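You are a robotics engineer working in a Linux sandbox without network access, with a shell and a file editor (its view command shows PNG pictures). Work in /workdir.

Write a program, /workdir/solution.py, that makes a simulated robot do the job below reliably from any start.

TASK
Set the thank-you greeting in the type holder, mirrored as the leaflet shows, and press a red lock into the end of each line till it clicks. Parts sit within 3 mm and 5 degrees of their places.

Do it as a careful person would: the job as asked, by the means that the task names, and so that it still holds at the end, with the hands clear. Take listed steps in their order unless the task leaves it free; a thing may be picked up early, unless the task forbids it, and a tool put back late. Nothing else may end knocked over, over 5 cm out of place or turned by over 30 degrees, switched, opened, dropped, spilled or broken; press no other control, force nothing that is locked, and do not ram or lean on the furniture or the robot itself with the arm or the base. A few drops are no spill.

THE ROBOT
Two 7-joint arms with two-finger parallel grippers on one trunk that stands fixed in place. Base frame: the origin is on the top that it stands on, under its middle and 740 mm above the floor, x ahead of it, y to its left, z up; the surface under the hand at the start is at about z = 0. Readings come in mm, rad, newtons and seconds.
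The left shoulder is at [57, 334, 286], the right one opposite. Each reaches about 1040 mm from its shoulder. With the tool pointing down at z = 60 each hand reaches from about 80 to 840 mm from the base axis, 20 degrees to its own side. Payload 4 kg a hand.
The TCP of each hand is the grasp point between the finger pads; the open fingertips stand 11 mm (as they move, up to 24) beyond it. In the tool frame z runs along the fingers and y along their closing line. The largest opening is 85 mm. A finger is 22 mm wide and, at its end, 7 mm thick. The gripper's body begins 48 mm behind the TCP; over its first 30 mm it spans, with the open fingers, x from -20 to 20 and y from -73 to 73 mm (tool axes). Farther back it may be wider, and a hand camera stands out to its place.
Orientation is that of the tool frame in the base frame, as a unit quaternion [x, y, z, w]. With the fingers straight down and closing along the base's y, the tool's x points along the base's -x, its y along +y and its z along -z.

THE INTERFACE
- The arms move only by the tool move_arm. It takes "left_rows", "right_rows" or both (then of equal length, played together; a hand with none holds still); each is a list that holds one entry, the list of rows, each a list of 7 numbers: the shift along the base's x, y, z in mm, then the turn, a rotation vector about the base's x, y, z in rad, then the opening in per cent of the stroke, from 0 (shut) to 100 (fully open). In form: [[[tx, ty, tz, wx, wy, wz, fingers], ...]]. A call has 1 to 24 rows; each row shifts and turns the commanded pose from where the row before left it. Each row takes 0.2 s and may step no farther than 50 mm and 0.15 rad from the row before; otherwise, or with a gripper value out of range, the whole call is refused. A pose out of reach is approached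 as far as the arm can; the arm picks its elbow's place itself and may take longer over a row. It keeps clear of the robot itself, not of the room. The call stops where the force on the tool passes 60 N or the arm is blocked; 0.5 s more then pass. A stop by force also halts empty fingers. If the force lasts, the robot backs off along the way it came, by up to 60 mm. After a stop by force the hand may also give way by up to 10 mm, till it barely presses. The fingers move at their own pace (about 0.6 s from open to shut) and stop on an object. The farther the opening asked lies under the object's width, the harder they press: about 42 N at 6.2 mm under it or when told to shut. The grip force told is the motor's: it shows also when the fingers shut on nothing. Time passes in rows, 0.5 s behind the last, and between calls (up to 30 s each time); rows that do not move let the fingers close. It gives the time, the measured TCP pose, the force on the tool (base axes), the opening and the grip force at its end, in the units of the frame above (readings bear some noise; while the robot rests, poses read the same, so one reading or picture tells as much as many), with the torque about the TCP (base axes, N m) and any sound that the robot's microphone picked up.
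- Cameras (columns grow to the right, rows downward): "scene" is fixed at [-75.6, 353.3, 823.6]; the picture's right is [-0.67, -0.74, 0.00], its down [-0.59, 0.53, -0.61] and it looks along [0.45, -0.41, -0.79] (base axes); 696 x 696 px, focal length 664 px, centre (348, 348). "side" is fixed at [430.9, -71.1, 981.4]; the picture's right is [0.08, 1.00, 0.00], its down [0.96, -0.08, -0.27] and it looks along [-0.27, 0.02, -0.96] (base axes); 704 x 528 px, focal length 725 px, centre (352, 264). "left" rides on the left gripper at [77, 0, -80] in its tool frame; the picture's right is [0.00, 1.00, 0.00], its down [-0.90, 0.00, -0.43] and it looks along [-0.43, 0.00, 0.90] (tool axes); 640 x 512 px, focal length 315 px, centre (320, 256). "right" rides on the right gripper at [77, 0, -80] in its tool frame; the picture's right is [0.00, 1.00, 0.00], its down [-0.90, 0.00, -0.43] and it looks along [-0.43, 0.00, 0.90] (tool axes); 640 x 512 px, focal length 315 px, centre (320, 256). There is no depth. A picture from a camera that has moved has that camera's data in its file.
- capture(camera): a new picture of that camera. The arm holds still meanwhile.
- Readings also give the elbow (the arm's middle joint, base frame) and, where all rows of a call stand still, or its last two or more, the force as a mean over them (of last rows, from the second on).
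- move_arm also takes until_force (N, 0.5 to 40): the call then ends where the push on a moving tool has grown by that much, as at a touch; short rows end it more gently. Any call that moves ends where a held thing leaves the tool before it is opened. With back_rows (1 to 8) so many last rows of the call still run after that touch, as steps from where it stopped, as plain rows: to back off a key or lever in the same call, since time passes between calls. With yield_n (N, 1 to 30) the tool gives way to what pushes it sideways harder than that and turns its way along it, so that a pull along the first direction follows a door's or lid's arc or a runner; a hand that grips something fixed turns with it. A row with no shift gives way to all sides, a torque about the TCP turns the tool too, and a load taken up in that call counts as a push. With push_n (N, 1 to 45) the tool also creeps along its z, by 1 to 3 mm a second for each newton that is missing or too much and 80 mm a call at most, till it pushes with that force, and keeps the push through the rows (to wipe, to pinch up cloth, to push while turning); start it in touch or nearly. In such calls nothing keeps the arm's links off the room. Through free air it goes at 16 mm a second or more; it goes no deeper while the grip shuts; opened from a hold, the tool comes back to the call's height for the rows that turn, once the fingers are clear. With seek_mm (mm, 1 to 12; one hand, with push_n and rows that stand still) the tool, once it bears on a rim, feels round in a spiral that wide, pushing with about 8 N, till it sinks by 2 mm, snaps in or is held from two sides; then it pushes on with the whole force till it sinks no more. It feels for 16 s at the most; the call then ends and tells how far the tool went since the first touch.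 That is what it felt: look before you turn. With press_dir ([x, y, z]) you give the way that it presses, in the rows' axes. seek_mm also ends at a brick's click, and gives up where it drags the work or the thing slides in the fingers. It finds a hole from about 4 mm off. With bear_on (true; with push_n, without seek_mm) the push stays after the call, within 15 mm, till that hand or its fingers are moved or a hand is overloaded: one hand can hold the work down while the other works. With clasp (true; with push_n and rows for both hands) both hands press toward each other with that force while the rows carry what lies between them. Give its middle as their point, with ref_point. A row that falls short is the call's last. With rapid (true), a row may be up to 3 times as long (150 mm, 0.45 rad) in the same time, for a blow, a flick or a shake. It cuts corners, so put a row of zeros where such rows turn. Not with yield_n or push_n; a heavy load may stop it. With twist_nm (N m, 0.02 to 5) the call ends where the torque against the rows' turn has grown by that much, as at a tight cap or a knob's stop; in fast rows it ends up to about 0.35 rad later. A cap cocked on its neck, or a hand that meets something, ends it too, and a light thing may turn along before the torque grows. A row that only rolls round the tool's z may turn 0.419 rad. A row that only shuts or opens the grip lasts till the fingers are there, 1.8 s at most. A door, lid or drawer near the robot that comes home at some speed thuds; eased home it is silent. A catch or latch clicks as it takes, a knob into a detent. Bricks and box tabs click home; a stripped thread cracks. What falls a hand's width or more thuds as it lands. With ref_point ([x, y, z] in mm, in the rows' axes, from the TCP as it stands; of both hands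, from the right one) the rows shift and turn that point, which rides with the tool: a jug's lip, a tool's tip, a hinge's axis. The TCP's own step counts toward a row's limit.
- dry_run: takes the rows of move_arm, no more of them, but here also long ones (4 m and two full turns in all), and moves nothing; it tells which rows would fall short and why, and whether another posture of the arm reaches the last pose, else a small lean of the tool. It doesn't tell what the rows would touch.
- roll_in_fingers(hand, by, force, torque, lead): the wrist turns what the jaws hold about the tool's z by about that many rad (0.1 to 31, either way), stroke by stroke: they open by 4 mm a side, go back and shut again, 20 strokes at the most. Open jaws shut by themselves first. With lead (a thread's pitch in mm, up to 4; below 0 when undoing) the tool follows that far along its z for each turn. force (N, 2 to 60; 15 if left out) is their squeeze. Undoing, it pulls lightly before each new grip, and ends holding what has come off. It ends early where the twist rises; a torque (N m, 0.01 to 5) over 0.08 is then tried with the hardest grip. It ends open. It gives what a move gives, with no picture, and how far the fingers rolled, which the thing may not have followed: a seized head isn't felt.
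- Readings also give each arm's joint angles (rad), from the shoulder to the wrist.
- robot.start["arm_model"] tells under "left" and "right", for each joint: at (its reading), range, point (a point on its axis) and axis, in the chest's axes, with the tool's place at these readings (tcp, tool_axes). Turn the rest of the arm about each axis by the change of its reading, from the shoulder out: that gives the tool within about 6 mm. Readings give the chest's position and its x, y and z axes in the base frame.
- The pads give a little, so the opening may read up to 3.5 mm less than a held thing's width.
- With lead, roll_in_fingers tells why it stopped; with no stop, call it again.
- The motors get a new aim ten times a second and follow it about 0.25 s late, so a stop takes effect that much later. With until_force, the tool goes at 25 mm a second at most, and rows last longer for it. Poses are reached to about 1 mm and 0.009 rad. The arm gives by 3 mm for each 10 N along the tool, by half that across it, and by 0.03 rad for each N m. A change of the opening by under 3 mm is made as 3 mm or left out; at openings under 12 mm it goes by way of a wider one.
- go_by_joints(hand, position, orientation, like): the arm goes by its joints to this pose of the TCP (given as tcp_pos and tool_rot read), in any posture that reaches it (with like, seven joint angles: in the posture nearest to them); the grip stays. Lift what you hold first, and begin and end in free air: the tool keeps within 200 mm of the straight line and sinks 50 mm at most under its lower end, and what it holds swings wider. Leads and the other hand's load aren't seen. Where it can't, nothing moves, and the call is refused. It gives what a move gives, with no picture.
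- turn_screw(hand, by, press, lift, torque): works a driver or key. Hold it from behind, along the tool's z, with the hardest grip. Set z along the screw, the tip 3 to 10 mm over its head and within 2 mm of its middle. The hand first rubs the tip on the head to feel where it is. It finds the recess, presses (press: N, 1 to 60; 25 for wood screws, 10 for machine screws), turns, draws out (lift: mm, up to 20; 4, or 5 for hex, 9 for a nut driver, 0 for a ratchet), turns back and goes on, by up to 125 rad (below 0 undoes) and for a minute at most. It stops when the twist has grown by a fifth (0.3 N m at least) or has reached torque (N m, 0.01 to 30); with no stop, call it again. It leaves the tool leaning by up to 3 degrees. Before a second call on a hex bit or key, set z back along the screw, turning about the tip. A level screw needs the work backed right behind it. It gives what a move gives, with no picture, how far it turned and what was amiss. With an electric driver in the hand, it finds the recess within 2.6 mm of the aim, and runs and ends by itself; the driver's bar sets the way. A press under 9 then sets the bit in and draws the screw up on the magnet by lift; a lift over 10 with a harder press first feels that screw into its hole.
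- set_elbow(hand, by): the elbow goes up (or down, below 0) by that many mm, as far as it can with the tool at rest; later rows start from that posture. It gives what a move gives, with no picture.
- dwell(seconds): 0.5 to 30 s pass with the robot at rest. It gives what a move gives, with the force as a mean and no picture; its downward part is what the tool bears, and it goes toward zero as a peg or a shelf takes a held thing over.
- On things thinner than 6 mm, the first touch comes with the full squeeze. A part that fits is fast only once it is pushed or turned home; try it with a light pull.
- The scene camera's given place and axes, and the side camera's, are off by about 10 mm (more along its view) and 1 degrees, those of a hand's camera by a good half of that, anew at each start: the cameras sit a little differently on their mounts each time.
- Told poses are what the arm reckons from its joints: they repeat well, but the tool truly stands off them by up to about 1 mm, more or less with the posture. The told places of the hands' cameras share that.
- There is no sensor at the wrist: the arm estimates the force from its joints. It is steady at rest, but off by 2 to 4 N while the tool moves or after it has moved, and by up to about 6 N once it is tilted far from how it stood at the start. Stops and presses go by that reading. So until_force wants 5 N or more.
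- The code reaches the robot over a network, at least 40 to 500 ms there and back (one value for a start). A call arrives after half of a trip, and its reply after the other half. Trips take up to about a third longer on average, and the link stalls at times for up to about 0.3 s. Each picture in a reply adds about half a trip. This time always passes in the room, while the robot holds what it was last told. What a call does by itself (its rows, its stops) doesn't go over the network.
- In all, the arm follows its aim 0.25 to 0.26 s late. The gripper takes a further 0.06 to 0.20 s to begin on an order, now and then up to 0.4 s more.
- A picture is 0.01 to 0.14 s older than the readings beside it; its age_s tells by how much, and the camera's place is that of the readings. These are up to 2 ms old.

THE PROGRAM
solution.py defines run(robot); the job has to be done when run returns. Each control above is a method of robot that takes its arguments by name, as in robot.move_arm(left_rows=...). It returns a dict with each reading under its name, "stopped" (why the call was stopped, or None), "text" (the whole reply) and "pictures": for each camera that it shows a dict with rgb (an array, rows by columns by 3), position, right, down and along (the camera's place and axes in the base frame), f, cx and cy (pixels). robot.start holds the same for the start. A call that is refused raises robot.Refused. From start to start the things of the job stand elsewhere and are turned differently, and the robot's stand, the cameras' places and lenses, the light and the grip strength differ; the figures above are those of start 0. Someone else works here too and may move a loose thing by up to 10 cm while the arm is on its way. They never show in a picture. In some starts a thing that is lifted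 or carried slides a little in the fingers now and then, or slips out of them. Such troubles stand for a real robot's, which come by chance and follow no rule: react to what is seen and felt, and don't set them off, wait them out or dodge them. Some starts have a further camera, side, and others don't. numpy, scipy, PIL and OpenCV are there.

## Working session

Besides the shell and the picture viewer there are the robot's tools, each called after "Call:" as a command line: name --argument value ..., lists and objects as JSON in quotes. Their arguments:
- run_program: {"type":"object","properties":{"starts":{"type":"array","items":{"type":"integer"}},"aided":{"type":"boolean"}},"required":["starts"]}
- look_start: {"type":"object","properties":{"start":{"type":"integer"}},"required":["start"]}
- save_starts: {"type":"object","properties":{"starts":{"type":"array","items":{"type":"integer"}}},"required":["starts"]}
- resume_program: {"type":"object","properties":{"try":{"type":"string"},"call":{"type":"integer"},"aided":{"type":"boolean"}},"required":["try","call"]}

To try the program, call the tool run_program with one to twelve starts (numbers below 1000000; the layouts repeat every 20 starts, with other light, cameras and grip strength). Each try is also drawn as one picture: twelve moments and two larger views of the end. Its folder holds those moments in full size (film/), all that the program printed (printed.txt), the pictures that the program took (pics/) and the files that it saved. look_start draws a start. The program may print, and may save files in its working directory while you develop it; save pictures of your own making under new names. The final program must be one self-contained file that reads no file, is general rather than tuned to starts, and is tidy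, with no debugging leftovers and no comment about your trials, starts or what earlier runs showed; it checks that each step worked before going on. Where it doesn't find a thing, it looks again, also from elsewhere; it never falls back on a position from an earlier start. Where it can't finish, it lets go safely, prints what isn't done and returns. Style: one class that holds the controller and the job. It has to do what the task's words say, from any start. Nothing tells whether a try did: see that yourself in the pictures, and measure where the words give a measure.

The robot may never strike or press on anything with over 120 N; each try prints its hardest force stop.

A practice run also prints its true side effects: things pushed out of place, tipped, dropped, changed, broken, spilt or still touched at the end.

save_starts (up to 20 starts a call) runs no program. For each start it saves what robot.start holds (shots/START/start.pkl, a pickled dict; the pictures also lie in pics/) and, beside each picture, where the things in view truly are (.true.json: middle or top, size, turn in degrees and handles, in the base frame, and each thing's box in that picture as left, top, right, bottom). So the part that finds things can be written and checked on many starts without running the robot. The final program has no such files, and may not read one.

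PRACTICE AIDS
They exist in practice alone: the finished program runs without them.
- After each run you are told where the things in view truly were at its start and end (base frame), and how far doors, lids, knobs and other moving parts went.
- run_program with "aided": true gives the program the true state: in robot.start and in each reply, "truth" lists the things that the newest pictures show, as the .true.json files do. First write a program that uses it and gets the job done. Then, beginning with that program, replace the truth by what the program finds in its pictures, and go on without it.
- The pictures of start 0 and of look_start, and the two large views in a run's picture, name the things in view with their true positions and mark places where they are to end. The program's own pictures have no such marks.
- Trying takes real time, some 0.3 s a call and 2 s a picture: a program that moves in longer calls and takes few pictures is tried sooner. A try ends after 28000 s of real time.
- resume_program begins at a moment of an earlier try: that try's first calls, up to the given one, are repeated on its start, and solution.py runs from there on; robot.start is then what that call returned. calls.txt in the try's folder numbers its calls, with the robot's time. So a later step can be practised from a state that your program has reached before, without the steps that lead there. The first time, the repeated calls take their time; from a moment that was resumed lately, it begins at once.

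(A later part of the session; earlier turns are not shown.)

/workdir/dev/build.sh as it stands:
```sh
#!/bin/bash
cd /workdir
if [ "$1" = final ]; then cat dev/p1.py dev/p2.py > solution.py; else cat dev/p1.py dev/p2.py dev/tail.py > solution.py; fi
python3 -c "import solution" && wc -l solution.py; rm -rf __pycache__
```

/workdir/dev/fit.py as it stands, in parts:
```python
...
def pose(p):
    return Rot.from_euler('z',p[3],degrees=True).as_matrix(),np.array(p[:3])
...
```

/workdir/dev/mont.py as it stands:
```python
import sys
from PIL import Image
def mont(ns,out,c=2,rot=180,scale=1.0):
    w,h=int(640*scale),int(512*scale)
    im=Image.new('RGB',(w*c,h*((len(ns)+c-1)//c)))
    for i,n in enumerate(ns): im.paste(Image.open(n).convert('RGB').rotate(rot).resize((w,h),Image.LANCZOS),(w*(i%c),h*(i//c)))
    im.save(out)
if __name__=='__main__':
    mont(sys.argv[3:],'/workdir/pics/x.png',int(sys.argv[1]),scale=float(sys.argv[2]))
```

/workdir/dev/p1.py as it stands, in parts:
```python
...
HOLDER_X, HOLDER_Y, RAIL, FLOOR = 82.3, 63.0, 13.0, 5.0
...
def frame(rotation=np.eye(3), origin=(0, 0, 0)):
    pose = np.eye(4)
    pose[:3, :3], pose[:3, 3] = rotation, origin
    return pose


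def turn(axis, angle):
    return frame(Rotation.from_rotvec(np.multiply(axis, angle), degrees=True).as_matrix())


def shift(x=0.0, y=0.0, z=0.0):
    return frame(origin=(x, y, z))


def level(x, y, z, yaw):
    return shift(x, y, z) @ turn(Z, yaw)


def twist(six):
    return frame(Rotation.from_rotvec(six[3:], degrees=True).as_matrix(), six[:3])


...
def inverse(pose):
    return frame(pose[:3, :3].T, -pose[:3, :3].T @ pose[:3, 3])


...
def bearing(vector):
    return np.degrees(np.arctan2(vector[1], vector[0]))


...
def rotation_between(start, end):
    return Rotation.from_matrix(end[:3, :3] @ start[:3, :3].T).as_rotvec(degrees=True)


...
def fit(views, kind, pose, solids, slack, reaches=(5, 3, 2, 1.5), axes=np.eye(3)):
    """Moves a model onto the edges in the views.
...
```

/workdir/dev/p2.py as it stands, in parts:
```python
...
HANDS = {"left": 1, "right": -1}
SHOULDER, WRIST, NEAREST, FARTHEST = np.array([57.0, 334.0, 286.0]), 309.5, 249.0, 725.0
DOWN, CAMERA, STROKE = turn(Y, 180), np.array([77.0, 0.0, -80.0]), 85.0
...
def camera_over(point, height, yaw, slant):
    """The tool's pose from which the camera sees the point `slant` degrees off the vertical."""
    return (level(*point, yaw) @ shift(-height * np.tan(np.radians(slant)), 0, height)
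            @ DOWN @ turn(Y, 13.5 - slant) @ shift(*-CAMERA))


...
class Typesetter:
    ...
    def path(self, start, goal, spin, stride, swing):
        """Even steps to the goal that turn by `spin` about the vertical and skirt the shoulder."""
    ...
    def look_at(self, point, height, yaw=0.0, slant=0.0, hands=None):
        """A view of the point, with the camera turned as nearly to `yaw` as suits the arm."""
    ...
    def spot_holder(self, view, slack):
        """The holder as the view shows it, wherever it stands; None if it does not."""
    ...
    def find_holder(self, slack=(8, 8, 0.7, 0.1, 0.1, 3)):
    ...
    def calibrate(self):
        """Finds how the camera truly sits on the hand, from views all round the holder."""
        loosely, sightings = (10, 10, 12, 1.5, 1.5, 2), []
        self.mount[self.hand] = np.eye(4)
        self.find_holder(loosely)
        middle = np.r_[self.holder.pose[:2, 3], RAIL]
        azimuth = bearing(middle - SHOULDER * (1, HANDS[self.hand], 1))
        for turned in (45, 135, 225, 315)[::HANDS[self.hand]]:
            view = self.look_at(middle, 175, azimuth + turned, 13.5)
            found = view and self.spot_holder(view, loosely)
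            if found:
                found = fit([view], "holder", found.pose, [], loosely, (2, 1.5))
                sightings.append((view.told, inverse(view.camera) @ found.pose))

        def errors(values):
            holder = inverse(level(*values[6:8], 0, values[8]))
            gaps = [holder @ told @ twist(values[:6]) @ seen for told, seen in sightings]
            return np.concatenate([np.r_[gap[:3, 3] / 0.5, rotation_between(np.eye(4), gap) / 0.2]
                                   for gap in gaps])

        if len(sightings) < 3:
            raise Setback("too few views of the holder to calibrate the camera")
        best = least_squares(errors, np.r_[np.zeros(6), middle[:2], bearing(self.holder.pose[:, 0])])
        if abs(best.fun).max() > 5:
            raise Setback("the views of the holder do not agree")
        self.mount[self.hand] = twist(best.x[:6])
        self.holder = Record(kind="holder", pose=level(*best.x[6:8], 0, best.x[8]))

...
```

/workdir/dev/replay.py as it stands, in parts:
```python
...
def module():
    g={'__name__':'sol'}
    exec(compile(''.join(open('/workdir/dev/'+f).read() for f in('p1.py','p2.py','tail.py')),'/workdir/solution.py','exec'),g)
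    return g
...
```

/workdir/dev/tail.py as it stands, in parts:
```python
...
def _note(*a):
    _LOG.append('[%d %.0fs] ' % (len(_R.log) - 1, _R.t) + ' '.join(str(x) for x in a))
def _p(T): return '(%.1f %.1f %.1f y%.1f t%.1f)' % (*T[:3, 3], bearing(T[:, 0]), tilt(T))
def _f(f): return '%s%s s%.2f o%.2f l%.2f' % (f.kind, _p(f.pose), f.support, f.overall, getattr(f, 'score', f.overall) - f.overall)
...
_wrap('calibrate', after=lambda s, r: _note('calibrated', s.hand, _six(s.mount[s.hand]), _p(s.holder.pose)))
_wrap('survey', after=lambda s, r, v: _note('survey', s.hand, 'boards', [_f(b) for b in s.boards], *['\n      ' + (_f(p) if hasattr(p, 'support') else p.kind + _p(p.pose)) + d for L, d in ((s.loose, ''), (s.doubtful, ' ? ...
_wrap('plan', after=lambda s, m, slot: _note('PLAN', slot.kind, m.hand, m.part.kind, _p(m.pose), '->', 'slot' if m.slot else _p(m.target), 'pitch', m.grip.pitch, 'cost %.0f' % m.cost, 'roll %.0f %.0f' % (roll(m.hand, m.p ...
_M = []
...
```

```bash
cd /workdir; head -90 runs/007_start0/notes.txt | cut -c1-220; ls runs/007_start0/pics | head -80 | grep png | tr '\n' ' '
```

```text
[19 31s] calibrated left [-3.71, 2.93, 12.39, -0.93, -2.4, 5.21] (259.4 -67.7 0.0 y-87.2 t0.0)
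[23 40s] survey left boards ['board(277.7 146.9 0.0 y83.8 t0.0) s0.46 o0.51 l0.00'] 
      N(260.5 74.1 16.3 y81.3 t0.2) s0.88 o0.91 l0.96 
      T(284.5 210.6 16.2 y-95.8 t0.0) s0.87 o0.89 l0.96 
      O(330.3 143.2 16.4 y83.5 t0.1) s0.87 o0.85 l0.95 
      U(278.2 148.6 16.4 y-95.6 t0.1) s0.82 o0.84 l0.95 
      heart(324.2 80.8 16.4 y-96.7 t0.1) s0.78 o0.84 l0.95 
      K(345.3 183.2 16.3 y-101.1 t0.1) s0.77 o0.81 l0.88 
      lock(217.6 175.9 15.5 y-177.5 t7.2) s0.50 o0.72 l1.00 
      lock(219.6 92.0 16.0 y83.9 t0.1) s0.73 o0.82 l1.00 
      lock(232.5 216.0 15.9 y83.6 t0.0) s0.56 o0.74 l1.00
[41 72s] calibrated right [-4.89, 5.36, -3.59, 0.06, 2.37, -3.74] (261.3 -66.2 0.0 y-77.5 t0.0)
[45 80s] survey right boards ['board(277.7 146.9 0.0 y83.8 t0.0) s0.46 o0.51 l0.00', 'board(292.4 -275.5 0.0 y94.3 t0.0) s0.73 o0.76 l0.00'] 
      N(260.5 74.1 16.3 y81.3 t0.2) s0.88 o0.91 l0.96 
      T(284.5 210.6 16.2 y-95.8 t0.0) s0.87 o0.89 l0.96 
      O(330.3 143.2 16.4 y83.5 t0.1) s0.87 o0.85 l0.95 
      U(278.2 148.6 16.4 y-95.6 t0.1) s0.82 o0.84 l0.95 
      heart(324.2 80.8 16.4 y-96.7 t0.1) s0.78 o0.84 l0.95 
      K(345.3 183.2 16.3 y-101.1 t0.1) s0.77 o0.81 l0.88 
      lock(217.6 175.9 15.5 y-177.5 t7.2) s0.50 o0.72 l1.00 
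      lock(219.6 92.0 16.0 y83.9 t0.1) s0.73 o0.82 l1.00 
      lock(232.5 216.0 15.9 y83.6 t0.0) s0.56 o0.74 l1.00 
      A(339.6 -224.5 16.4 y169.7 t0.1) s0.86 o0.88 l0.94 
      H(292.3 -275.8 16.3 y94.6 t0.1) s0.83 o0.85 l0.95 
      Y(293.6 -323.4 16.2 y-39.7 t0.2) s0.85 o0.85 l0.93 
      border(240.4 -279.7 15.8 y-85.7 t0.3) s0.85 o0.86 l0.86 
      heart(283.8 -214.5 16.3 y169.2 t0.0) s0.67 o0.75 l0.95
[46 80s] PLAN T right T (284.5 210.6 16.2 y-95.8 t0.0) -> slot pitch 0 cost 21 roll 197 242
[48 86s]   confirm T (284.5 210.6 16.2 y-95.8 t0.0)
[48 86s] survey right boards ['board(277.7 146.9 0.0 y83.8 t0.0) s0.46 o0.51 l0.00', 'board(292.4 -275.5 0.0 y94.3 t0.0) s0.73 o0.76 l0.00'] 
      N(260.5 74.1 16.3 y81.3 t0.2) s0.88 o0.91 l0.96 
      O(330.3 143.2 16.4 y83.5 t0.1) s0.87 o0.85 l0.95 
      U(278.2 148.6 16.4 y-95.6 t0.1) s0.82 o0.84 l0.95 
      heart(324.2 80.8 16.4 y-96.7 t0.1) s0.78 o0.84 l0.95 
      K(345.3 183.2 16.3 y-101.1 t0.1) s0.77 o0.81 l0.88 
      lock(217.6 175.9 15.5 y-177.5 t7.2) s0.50 o0.72 l1.00 
      lock(219.6 92.0 16.0 y83.9 t0.1) s0.73 o0.82 l1.00 
      A(339.6 -224.5 16.4 y169.7 t0.1) s0.86 o0.88 l0.94 
      H(292.3 -275.8 16.3 y94.6 t0.1) s0.83 o0.85 l0.95 
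      Y(293.6 -323.4 16.2 y-39.7 t0.2) s0.85 o0.85 l0.93 
      border(240.4 -279.7 15.8 y-85.7 t0.3) s0.85 o0.86 l0.86 
      heart(283.8 -214.5 16.3 y169.2 t0.0) s0.67 o0.75 l0.95 
      T(287.1 214.9 16.2 y-86.1 t0.0) s0.82 o0.87 l0.89 
      U(291.0 153.1 16.4 y-86.3 t0.0) s0.84 o0.86 l0.83 
      K(351.5 198.1 16.3 y-91.4 t0.1) s0.72 o0.76 l0.88 
      lock(235.0 211.9 15.8 y93.9 t0.1) s0.85 o0.83 l1.00
[48 86s] PRINT Trying again: the T is not where it was.
[50 88s] PLAN T right T (287.1 214.9 16.2 y-86.1 t0.0) -> slot pitch 0 cost 20 roll 207 242
[52 90s]   confirm T (287.1 214.9 16.2 y-86.1 t0.0)
[52 90s]       -> T(287.3 215.6 16.0 y-86.1 t0.5) s0.86 o0.90 l0.90 in holder 
[54 93s]   lower 0.6 xy [0.3 0.3] 
[55 94s]   fingers 0 25.9 [-0.5, -0.8, 1.5]
[58 98s]   held 18 T(313.5 -112.4 54.7 y-77.3 t5.3) s0.29 o0.37 l0.63 change [0.0, 0.0, 0.0, 0.0, 0.0, 0.0]
[58 98s]   holder False 
[63 105s]   held 18 T(314.8 -113.5 51.4 y-77.4 t0.7) s0.13 o0.36 l0.58 change [0.0, 0.0, 0.0, 0.0, 0.0, 0.0]
[63 105s]   holder False 
[68 112s]   held 18 T(313.0 -108.9 54.2 y-77.9 t6.9) s0.25 o0.37 l0.63 change [0.0, 0.0, 0.0, 0.0, 0.0, 0.0]
[68 112s]   holder False 
[71 115s] PRINT Trying again: the holder does not show well from over the slot.
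[74 118s]   held 18 T(343.4 -278.0 48.3 y-29.6 t3.5) s0.25 o0.38 l0.78 change [0.0, 0.0, 0.0, 0.0, 0.0, 0.0]
[76 122s]   lower -0.1 xy [ 0.2 -0.6] touch
[77 123s]   fingers 32.0 31.4 [-0.2, -0.5, 0.1]
[79 124s] PLAN T right T (340.1 -277.1 16.2 y-30.3 t0.3) -> slot pitch 0 cost 16 roll 318 242
[81 126s]   confirm T (340.1 -277.1 16.2 y-30.3 t0.3)
[81 126s]       -> T(340.8 -274.3 16.1 y-25.9 t0.2) s0.87 o0.90 l0.93 in holder 
[83 129s]   lower 3.0 xy [-0.  -0.1] touch
[84 130s]   fingers 32.0 31.4 [1.0, -1.5, -1.3]
[86 132s] survey right boards ['board(277.7 146.9 0.0 y83.8 t0.0) s0.46 o0.51 l0.00', 'board(292.4 -275.5 0.0 y94.3 t0.0) s0.73 o0.76 l0.00'] 
      N(260.5 74.1 16.3 y81.3 t0.2) s0.88 o0.91 l0.96 
      O(330.3 143.2 16.4 y83.5 t0.1) s0.87 o0.85 l0.95 
      U(278.2 148.6 16.4 y-95.6 t0.1) s0.82 o0.84 l0.95 
      heart(324.2 80.8 16.4 y-96.7 t0.1) s0.78 o0.84 l0.95 
      K(345.3 183.2 16.3 y-101.1 t0.1) s0.77 o0.81 l0.88 
      lock(217.6 175.9 15.5 y-177.5 t7.2) s0.50 o0.72 l1.00 
      lock(219.6 92.0 16.0 y83.9 t0.1) s0.73 o0.82 l1.00 
      U(291.0 153.1 16.4 y-86.3 t0.0) s0.84 o0.86 l0.83 
      K(351.5 198.1 16.3 y-91.4 t0.1) s0.72 o0.76 l0.88 
      lock(235.0 211.9 15.8 y93.9 t0.1) s0.85 o0.83 l1.00 
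      H(287.7 -281.9 16.7 y94.3 t0.1) s0.77 o0.87 l0.97 
      T(341.1 -273.6 16.2 y-24.1 t0.1) s0.85 o0.90 l0.92 
      border(235.9 -286.1 16.3 y-85.6 t0.3) s0.91 o0.91 l0.90 
      A(334.9 -229.2 16.7 y172.4 t0.1) s0.73 o0.80 l0.94 
      Y(289.4 -330.3 16.2 y-39.5 t0.1) s0.79 o0.79 l0.93 
      heart(279.0 -220.3 16.1 y169.1 t0.1) s0.71 o0.72 l0.94
[86 132s] PRINT Trying again: the fingers missed the T.
[88 134s] PLAN T right T (341.1 -273.6 16.2 y-24.1 t0.1) -> slot pitch 24 cost 127 roll 335 266
[90 136s]   confirm T (341.1 -273.6 16.2 y-24.1 t0.1)
[90 136s]       -> T(341.3 -272.4 15.5 y-25.0 t0.5) s0.74 o0.79 l0.97 in holder 
[92 139s]   lower 10.4 xy [ 0.6 -0.8] touch
[93 140s]   fingers 32.0 31.4 [-1.1, 0.3, 1.7]
000_left.png 000_right.png 000_scene.png 000_side.png 008_left.png 012_left.png 016_left.png 019_left.png 023_left.png 028_left.png 036_right.png 039_right.png 043_right.png 046_right.png 050_right.png 055_right.png 059_right.png 064_right.png 071_right.png 075_right.png 077_right.png 081_right.png 083_right.png 087_right.png 090_right.png 098_right.png 104_right.png 108_right.png 114_right.png 118_right.png 122_right.png 129_right.png 137_right.png 144_right.png 149_right.png 152_right.png 157_right.png 161_right.png 165_right.png 169_right.png 
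```

```bash
cd /workdir && cat > dev/t3.py <<'E'
import sys; sys.path.insert(0,'dev')
from replay import *
g=module(); globals().update({k:v for k,v in g.items() if not k.startswith('__')})
np.set_printoptions(suppress=True,precision=2,linewidth=200)
NOM=frame(np.array([[0,1,0],[-.9026,0,-.4305],[-.4305,0,.9026]]).T,(77,0,-80))
def design(D):
    S=[]
    for yaw,slant,h,side in D:
        tool=shift(*(turn(Z,yaw)[:3,1]*side))@camera_over((0,0,13),h,yaw,slant); S.append((tool@NOM,inverse(tool@NOM)))
    def errors(values):
        holder = inverse(level(*values[6:8], 0, values[8]))
        gaps = [holder @ told @ twist(values[:6]) @ seen for told, seen in S]
        return np.concatenate([np.r_[gap[:3, 3] / 0.5, rotation_between(np.eye(4), gap) / 0.12] for gap in gaps])
    J=np.array([(errors(np.eye(9)[i]*1e-4)-errors(np.zeros(9)))/1e-4 for i in range(9)]).T
    C=np.linalg.inv(J.T@J)
    # error of a point and of yaw at the working hover
    tool=level(0,0,80,0)@DOWN; cam=tool@NOM
    def f(v):
        T=cam@twist(v[:6])@inverse(cam)@shift(0,0,20); return np.r_[T[:3,3],rotation_between(np.eye(4),T)]
    K=np.array([(f(np.eye(9)[i]*1e-4)-f(np.zeros(9)))/1e-4 for i in range(9)]).T
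    return np.sqrt(np.diag(K@C@K.T))
print(design([(45,30,170,0),(135,-10,170,0),(225,30,170,0),(315,-10,170,0)]))
print(design([(45,30,170,0),(135,30,170,0),(225,-10,170,0),(315,-10,170,0)]))
print(design([(45,13.5,175,70),(135,13.5,175,-70),(225,13.5,175,70),(315,13.5,175,-70)]))
print(design([(45,30,170,70),(135,-10,170,-70),(225,30,170,70),(315,-10,170,-70)]))
print(design([(45,30,170,50),(135,-10,170,-50),(225,30,170,50),(315,-10,170,-50),(45,0,330,0)]))
print(design([(45,30,170,50),(135,-10,170,-50),(225,30,170,-50),(315,-10,170,50),(45,0,330,0)]))
print(design([(45,30,170,50),(99,-10,170,-50),(153,30,170,50),(207,-10,170,-50),(261,30,170,50),(315,-10,170,-50)]))
E
python3 dev/t3.py; python3 dev/mont.py 3 0.8 runs/007_start0/pics/{008_left,012_left,028_left,055_right,059_right,071_right}.png
```

```text
[0.26 0.28 0.25 0.06 0.06 0.18]
[0.26 0.28 0.26 0.06 0.06 0.18]
[0.26 0.28 0.25 0.06 0.06 0.2 ]
[0.26 0.27 0.25 0.06 0.06 0.13]
[0.24 0.25 0.23 0.05 0.05 0.15]
[0.24 0.25 0.23 0.05 0.05 0.15]
[0.21 0.22 0.21 0.05 0.05 0.12]
```

View /workdir/pics/x.png

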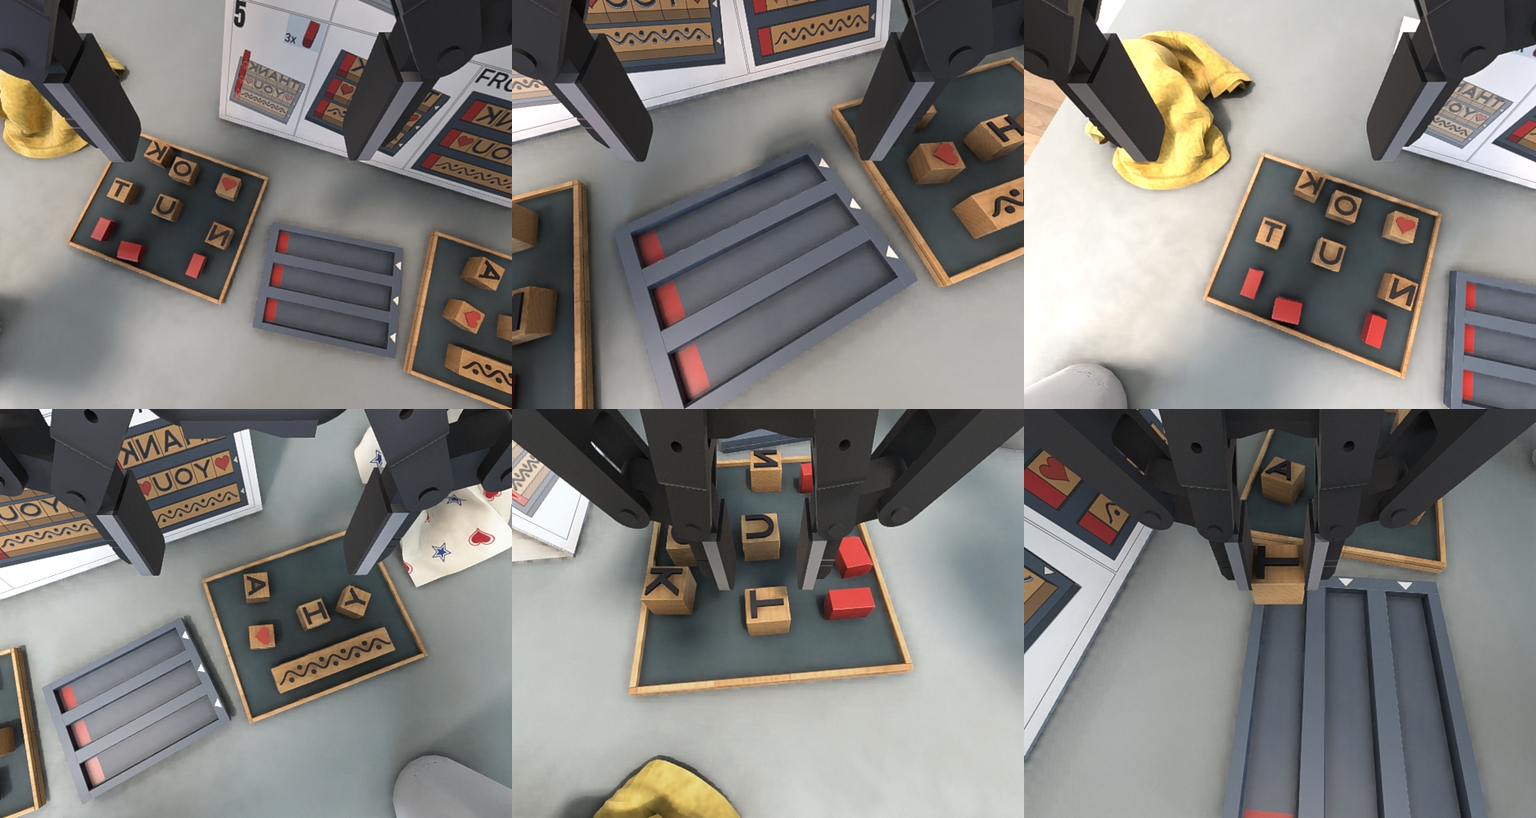

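```bash
cd /workdir && python3 - <<'E'
s=open('dev/p2.py').read()
old=s[s.index("        self.find_holder(loosely)\n"):s.index("        def errors(values):")]
new='''        views = [self.find_holder(loosely)]
        middle = np.r_[self.holder.pose[:2, 3], RAIL]
        azimuth = bearing(middle - SHOULDER * (1, HANDS[self.hand], 1))
        for turned, slant, aside in ((45, 28, 55), (135, -8, -55), (225, 28, 55), (315, -8, -55)):
            yaw = azimuth + turned * HANDS[self.hand]
            views.append(self.look_at(middle + aside * turn(Z, yaw)[:3, 1], 175, yaw, slant))
        for view in filter(None, views):
            found = self.spot_holder(view, loosely)
            if found:
                found = fit([view], "holder", found.pose, [], loosely, (2, 1.5))
                sightings.append((view.told, inverse(view.camera) @ found.pose))

'''
s=s.replace(old,new).replace("if len(sightings) < 3:","if len(sightings) < 4:")
open('dev/p2.py','w').write(s)
s=open('dev/tail.py').read()
s=s.replace("_M = []\n","""_M = []
_ls = least_squares
def least_squares(f, x):
    r = _ls(f, x); _note('residuals', np.round(r.fun.reshape(-1, 6), 1).tolist()); return r
""")
s=s.replace("""_note('survey', s.hand, 'boards', [_f(b) for b in s.boards], *['\\n      ' + (_f(p) if hasattr(p, 'support') else p.kind + _p(p.pose)) + d for L, d in ((s.loose, ''), (s.doubtful, ' ?')) for p in L]))""",
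"""_note('survey', s.hand, *['\\n      ' + _f(p) + d for L, d in ((s.boards, ''), (s.loose, ''), (s.doubtful, ' ?')) for p in L if hasattr(p, 'matches') and p.matches[0].view is v]))""")
open('dev/tail.py','w').write(s)
E
dev/build.sh
```

```text
1553 solution.py
```

Call:
run_program --starts '[0]'

```text
start 0: the program ran to its end; ended at 905 s after 706 calls; force stops 0; side effects: none; picture: runs/008_start0/film.png
truly, at the start (base frame, mm): type holder middle [260.0, -67.0, 7.0], turned -82.0 degrees; letter t block middle [283.0, 215.0, 18.0], turned -91.0 degrees; letter h block middle [285.0, -280.0, 18.0], turned -90.0 degrees; letter a block middle [336.0, -232.0, 18.0], turned 166.0 degrees; letter n block middle [272.0, 79.0, 18.0], turned 87.0 degrees; letter k block middle [346.0, 194.0, 18.0], turned -96.0 degrees; heart type block middle [334.0, 91.0, 18.0], turned -91.0 degrees; letter y block middle [283.0, -328.0, 18.0], turned -44.0 degrees; letter o block middle [334.0, 153.0, 18.0], turned -91.0 degrees; letter u block middle [282.0, 154.0, 18.0], turned -91.0 degrees; heart type block middle [281.0, -218.0, 18.0], turned 164.0 degrees; wavy border stamp middle [233.0, -280.0, 18.0], turned -90.0 degrees; line lock middle [231.0, 216.0, 16.0], turned -91.0 degrees; line lock middle [218.0, 175.0, 13.0], turned -172.0 degrees; line lock middle [230.0, 92.0, 16.0], turned -91.0 degrees; type holder leaflet middle [528.0, -64.0, 133.0], turned -89.0 degrees
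truly, at the end (base frame, mm): type holder middle [260.0, -67.0, 7.0], turned -82.0 degrees; letter t block middle [309.0, -121.0, 18.0], turned -82.0 degrees; letter h block middle [306.0, -96.0, 18.0], turned -82.0 degrees; letter a block middle [302.0, -69.0, 18.0], turned -82.0 degrees; letter n block middle [298.0, -42.0, 18.0], turned -82.0 degrees; letter k block middle [295.0, -17.0, 18.0], turned -82.0 degrees; heart type block middle [268.0, -127.0, 18.0], turned -82.0 degrees; letter y block middle [264.0, -101.0, 18.0], turned -82.0 degrees; letter o block middle [261.0, -74.0, 18.0], turned -82.0 degrees; letter u block middle [257.0, -48.0, 18.0], turned -82.0 degrees; heart type block middle [254.0, -23.0, 18.0], turned -82.0 degrees; wavy border stamp middle [220.0, -80.0, 18.0], turned -82.0 degrees; line lock middle [251.0, -2.0, 16.0], turned -82.0 degrees; line lock middle [210.0, -8.0, 16.0], turned -82.0 degrees; line lock middle [291.0, 3.0, 16.0], turned -82.0 degrees
[68] Trying again: the H is not where it was.
[193] Trying again: the A is still not in its place.
[301] Trying again: the A is still not in its place.
[538] Trying again: the lock is not where it was.
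[568] Trying again: the lock does not go into its line.
[603] Trying again: the lock does not go into its line.
[614] Trying again: the lock is not where it was.
[619] Trying again: the lock is not where it was.
[658] Trying again: the lock is not where it was.
[706] The greeting is set and locked.
cpu 30 s, sim 905 s, calls 707
```

```bash
cd /workdir; head -130 runs/008_start0/notes.txt | cut -c1-200
```

```text
[19 32s] residuals [[0.3, -0.0, 0.5, 0.6, 0.6, -0.2], [-0.5, 0.2, -0.1, -0.6, 0.4, 0.1], [0.2, 0.2, -0.4, -0.9, 0.4, -0.1], [0.2, -0.1, 0.5, 0.1, -0.1, 0.0], [-0.2, -0.2, -0.5, -0.7, 0.2, 0.2]]
[19 32s] calibrated left [-6.32, 3.07, 12.47, -0.96, -0.17, 0.37] (259.9 -66.6 0.0 y-81.8 t0.0)
[23 41s] survey left 
      board(281.5 153.4 0.0 y89.3 t0.0) s0.65 o0.70 l0.00 
      U(281.6 153.3 16.3 y-90.1 t0.0) s0.90 o0.89 l0.97 
      N(270.6 78.4 16.2 y86.9 t0.1) s0.85 o0.89 l0.95 
      O(333.7 152.8 16.3 y88.7 t0.0) s0.92 o0.87 l0.96 
      T(282.4 215.4 16.2 y-90.1 t0.0) s0.79 o0.87 l0.96 
      heart(332.8 90.7 16.2 y-90.0 t0.0) s0.88 o0.86 l0.96 
      K(345.2 193.7 16.3 y-96.2 t0.0) s0.76 o0.82 l0.95 
      lock(215.4 175.0 11.3 y9.6 t77.4) s0.50 o0.75 l1.00 
      lock(228.8 92.2 15.9 y89.0 t0.1) s0.57 o0.80 l1.00 
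      lock(230.0 216.2 15.9 y88.1 t0.0) s0.59 o0.77 l1.00
[41 74s] residuals [[0.2, -0.1, -0.1, 0.0, -0.0, -0.0], [-0.8, 0.0, 0.1, -0.4, -0.1, -0.0], [0.2, -0.2, 0.2, 0.2, -0.2, -0.3], [0.1, -0.1, 0.3, 0.4, -0.2, 0.1], [0.3, 0.4, -0.3, 0.1, 0.4, 0.2]]
[41 74s] calibrated right [-2.42, 5.23, -3.75, 0.09, 0.57, 0.05] (261.2 -66.8 0.0 y-81.7 t0.0)
[45 84s] survey right 
      board(285.7 -279.9 0.0 y90.1 t0.0) s0.75 o0.76 l0.00 
      border(233.9 -280.2 16.4 y-89.9 t0.0) s0.91 o0.91 l0.93 
      A(336.8 -232.0 16.4 y166.2 t0.0) s0.86 o0.89 l0.94 
      Y(284.0 -328.1 16.3 y-43.6 t0.1) s0.91 o0.86 l0.94 
      H(286.0 -280.0 16.3 y90.6 t0.1) s0.74 o0.81 l0.96 
      heart(282.0 -218.0 16.2 y164.7 t0.1) s0.65 o0.75 l0.97
[46 84s] PLAN T right T (282.4 215.4 16.2 y-90.1 t0.0) -> slot pitch 0 cost 20 roll 202 238
[48 91s]   confirm T (282.4 215.4 16.2 y-90.1 t0.0)
[48 91s]       -> T(284.3 215.3 15.9 y-90.2 t0.7) s0.86 o0.88 l0.90 in holder 
[50 96s]   lower 0.6 xy [0.3 0.2] 
[51 97s]   fingers 0 25.9 [2.2, -0.9, -0.6]
[54 102s]   held 1 T(309.7 -117.3 52.4 y-81.9 t1.1) s0.68 o0.74 l0.81 change [-0.39, -0.1, 0.74, 0.09, 1.11, -0.27]
[54 102s]   holder True holder(260.6 -66.7 0.0 y-81.4 t0.0) s0.75 o0.89 l0.00
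[56 105s]   lower -0.2 xy [0.3 0.6] 
[59 108s]   lower -0.3 xy [0.2 0.1] touch
[61 111s]   fingers 30.0 29.6 [0.4, -0.9, -0.5]
[63 112s]   holder True holder(260.9 -66.9 0.1 y-81.6 t0.0) s0.83 o0.89 l0.00
[63 112s]   confirm T (310.3 -120.6 15.0 y-81.3 t0.2)
[63 112s]       -> T(310.3 -120.8 15.3 y-81.1 t0.4) s0.84 o0.88 l0.93 in holder [60.58, 41.07, 15.16, -0.41, -0.02, 0.49]
[66 119s] PLAN H left H (286.0 -280.0 16.3 y-89.4 t0.1) -> slot pitch 0 cost 39 roll 160 158
[68 124s]   confirm H (286.0 -280.0 16.3 y-89.4 t0.1)
[68 124s] survey left 
      border(232.7 -280.1 17.0 y-89.9 t0.1) s0.90 o0.93 l0.90 
      H(331.9 -280.8 16.5 y90.2 t0.1) s0.70 o0.82 l0.94 
      heart(280.6 -217.1 16.3 y164.8 t0.1) s0.86 o0.84 l0.86 
      Y(282.6 -328.0 16.5 y-43.5 t0.2) s0.69 o0.71 l0.88
[68 124s] PRINT Trying again: the H is not where it was.
[70 127s] PLAN H left H (331.9 -280.8 16.5 y-89.8 t0.1) -> slot pitch 0 cost 10 roll 156 158
[72 128s]   confirm H (331.9 -280.8 16.5 y-89.8 t0.1)
[72 128s]       -> H(331.7 -281.1 17.1 y-89.6 t0.5) s0.78 o0.84 l0.92 in holder 
[74 132s]   lower 0.2 xy [-1.  -0.3] 
[75 133s]   fingers 0 25.9 [-0.2, -1.9, -0.6]
[78 137s]   held 18 H(304.6 -93.3 51.2 y-81.7 t0.2) s0.63 o0.69 l0.80 change [-0.1, 0.77, 0.21, 0.05, 0.12, 0.16]
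[78 137s]   holder True holder(259.9 -66.7 0.3 y-81.8 t0.0) s0.85 o0.85 l0.00
[80 140s]   lower 0.4 xy [-0.4 -0.3] 
[84 144s]   lower 1.7 xy [-0.2  0.4] touch
[86 147s]   fingers 30.0 29.6 [-1.5, 0.1, 1.0]
[88 148s]   holder True holder(260.1 -66.6 0.3 y-81.9 t0.0) s0.83 o0.84 l0.00
[88 148s]   confirm H (305.6 -96.4 17.0 y-81.7 t0.1)
[88 148s]       -> H(306.0 -95.0 16.3 y-81.9 t0.6) s0.82 o0.86 l0.92 in holder [34.62, 41.41, 16.05, -0.12, 0.56, -0.04]
[89 148s] PLAN A left A (336.8 -232.0 16.4 y166.2 t0.0) -> slot pitch 0 cost 19 roll 50 157
[91 153s]   confirm A (336.8 -232.0 16.4 y166.2 t0.0)
[91 153s]       -> A(335.5 -231.9 17.0 y166.4 t0.4) s0.74 o0.79 l0.88 in holder 
[93 156s]   lower 0.2 xy [-0.8  0.5] 
[94 158s]   fingers 0 25.9 [0.2, -2.6, 0.3]
[97 162s]   held 18 A(302.0 -66.1 52.2 y-81.9 t0.6) s0.56 o0.64 l0.74 change [0.0, 0.0, 0.0, 0.0, 0.0, 0.0]
[97 162s]   holder True holder(260.1 -66.7 0.2 y-81.9 t0.1) s0.84 o0.85 l0.00
[99 166s]   lower -0.0 xy [-0.2  0.1] 
[101 168s]   lower 1.7 xy [0.3 0.4] touch
[103 171s]   fingers 30.0 29.6 [0.9, -1.4, 0.4]
[105 172s]   holder True holder(260.1 -66.8 -0.0 y-81.9 t0.1) s0.86 o0.86 l0.00
[105 172s]   confirm A (302.4 -69.5 17.2 y-81.8 t0.4)
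[105 172s]       -> A(302.3 -69.6 17.9 y-82.2 t1.0) s0.75 o0.81 l0.93 in holder [8.75, 41.33, 17.96, 0.23, 0.92, -0.32]
[106 172s] PLAN A left A (302.3 -69.6 17.9 y-82.2 t1.0) -> slot pitch 0 cost 0 roll 157 157
[108 174s]   confirm A (302.3 -69.6 17.9 y-82.2 t1.0)
[108 174s]       -> A(302.0 -69.4 17.9 y-82.3 t1.4) s0.72 o0.81 l0.93 in holder [8.54, 41.12, 17.99, 0.44, 1.29, -0.45]
[110 178s]   lower 0.2 xy [ 0.2 -1.1] 
[111 179s]   fingers 0 25.9 [-0.5, -0.1, 1.5]
[114 181s]   held 18 A(301.9 -67.0 51.3 y-81.9 t1.3) s0.55 o0.65 l0.73 change [0.0, 0.0, 0.0, 0.0, 0.0, 0.0]
[114 181s]   holder True holder(260.2 -66.8 0.2 y-81.8 t0.1) s0.87 o0.87 l0.00
[116 184s]   lower 0.4 xy [ 0.6 -0.3] 
[118 186s]   lower 2.7 xy [-0.3 -0. ] touch
[120 189s]   fingers 30.0 29.6 [-0.1, 0.7, 0.9]
[122 190s]   holder True holder(260.2 -66.7 0.4 y-81.9 t0.2) s0.86 o0.86 l0.00
[122 190s]   confirm A (301.7 -69.3 18.2 y-81.9 t0.7)
[122 190s]       -> A(301.8 -69.4 18.1 y-81.8 t1.1) s0.68 o0.77 l0.93 in holder [8.53, 40.75, 17.84, -0.3, 0.88, 0.09]
[123 190s] PLAN A left A (301.8 -69.4 18.1 y-81.8 t1.1) -> slot pitch 0 cost 0 roll 157 157
[125 193s]   confirm A (301.8 -69.4 18.1 y-81.8 t1.1)
[125 193s]       -> A(301.6 -69.6 17.7 y-81.9 t1.3) s0.70 o0.78 l0.94 in holder [8.75, 40.54, 17.44, -0.02, 1.24, 0.02]
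[127 196s]   lower 0.1 xy [-0.2 -0.5] 
[128 197s]   fingers 0 25.9 [0.1, -0.4, 1.0]
[131 200s]   held 18 A(301.5 -66.9 51.4 y-81.9 t2.2) s0.52 o0.65 l0.72 change [0.0, 0.0, 0.0, 0.0, 0.0, 0.0]
[131 200s]   holder True holder(260.3 -66.7 0.1 y-81.9 t0.2) s0.87 o0.88 l0.00
[133 202s]   lower -0.2 xy [-0.   0.2] 
[134 204s]   lower 2.9 xy [-0.4 -0.4] touch
[136 207s]   fingers 30.0 29.6 [-0.4, -1.6, 1.4]
[138 208s]   holder True holder(260.1 -66.9 0.1 y-81.9 t0.2) s0.85 o0.86 l0.00
[138 208s]   confirm A (302.4 -69.3 18.0 y-81.9 t0.2)
[138 208s]       -> A(302.5 -69.6 18.1 y-82.2 t1.0) s0.71 o0.78 l0.93 in holder [8.57, 41.64, 18.12, 0.27, 0.87, -0.29]
[139 208s] PLAN A left A (302.5 -69.6 18.1 y-82.2 t1.0) -> slot pitch 0 cost 0 roll 157 157
[141 210s]   confirm A (302.5 -69.6 18.1 y-82.2 t1.0)
[141 210s]       -> A(302.5 -69.1 17.8 y-82.2 t1.5) s0.67 o0.76 l0.93 in holder [8.1, 41.64, 17.87, 0.37, 1.34, -0.35]
[143 213s]   lower -0.0 xy [-0.9 -0.3] 
[144 214s]   fingers 0 25.9 [-0.8, -1.6, 0.3]
[147 217s]   held 18 A(301.5 -66.4 51.0 y-82.1 t1.3) s0.61 o0.67 l0.74 change [0.0, 0.0, 0.0, 0.0, 0.0, 0.0]
[147 217s]   holder True holder(260.0 -66.7 0.2 y-81.9 t0.2) s0.86 o0.88 l0.00
[149 220s]   lower 0.5 xy [ 0.  -0.8] 
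[153 224s]   lower 2.9 xy [-0.1  0.3] touch
[155 227s]   fingers 30.0 29.6 [-0.8, -0.5, -0.1]
[157 228s]   holder True holder(260.0 -66.6 0.2 y-81.9 t0.2) s0.84 o0.85 l0.00
[157 228s]   confirm A (301.9 -69.3 18.2 y-82.1 t0.3)
[157 228s]       -> A(302.5 -69.7 18.8 y-82.3 t0.6) s0.72 o0.80 l0.93 in holder [9.03, 41.52, 18.76, 0.25, 0.51, -0.41]
[158 228s] PLAN A left A (302.5 -69.7 18.8 y-82.3 t0.6) -> slot pitch 0 cost 0 roll 157 157
[160 231s]   confirm A (302.5 -69.7 18.8 y-82.3 t0.6)
[160 231s]       -> A(302.5 -69.8 18.7 y-82.4 t0.9) s0.72 o0.81 l0.93 in holder [9.12, 41.59, 18.73, 0.39, 0.75, -0.55]
[162 234s]   lower 0.4 xy [ 0.1 -0.3] 
[163 235s]   fingers 0 25.9 [0.4, 0.1, 1.3]
[166 237s]   held 18 A(301.1 -65.4 50.1 y-81.9 t0.5) s0.60 o0.68 l0.74 change [0.0, 0.0, 0.0, 0.0, 0.0, 0.0]
[166 237s]   holder True holder(259.9 -66.6 0.3 y-81.9 t0.2) s0.85 o0.87 l0.00
[168 240s]   lower 0.2 xy [1.  0.4] 
[170 243s]   lower 3.7 xy [-0.4  0.2] touch
[172 245s]   fingers 30.0 29.6 [-1.0, 0.1, -0.1]
[174 246s]   holder True holder(260.1 -66.6 -0.0 y-81.9 t0.2) s0.85 o0.86 l0.00
[174 246s]   confirm A (301.6 -69.8 18.9 y-81.8 t0.3)
[174 246s]       -> A(301.9 -69.8 18.6 y-81.7 t0.6) s0.61 o0.75 l0.93 in holder [9.06, 40.87, 18.72, -0.0, 0.48, 0.14]
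[175 246s] PLAN A left A (301.9 -69.8 18.6 y-81.7 t0.6) -> slot pitch 0 cost 0 roll 157 157
[177 249s]   confirm A (301.9 -69.8 18.6 y-81.7 t0.6)
[177 249s]       -> A(301.8 -69.6 18.4 y-82.0 t1.0) s0.64 o0.77 l0.93 in holder [8.78, 40.8, 18.53, 0.11, 0.87, -0.15]
[179 252s]   lower -0.2 xy [-0.6  0.2] 
[180 253s]   fingers 0 25.9 [-0.6, 0.5, 0.5]
[183 256s]   held 18 A(302.3 -65.9 51.9 y-81.5 t1.1) s0.53 o0.62 l0.73 change [0.0, 0.0, 0.0, 0.0, 0.0, 0.0]
[183 256s]   holder True holder(260.2 -66.8 0.3 y-81.9 t0.2) s0.86 o0.88 l0.00
[185 259s]   lower 0.2 xy [-0.6 -0.6] 
[189 263s]   lower 3.2 xy [-0.7  0.2] touch
```

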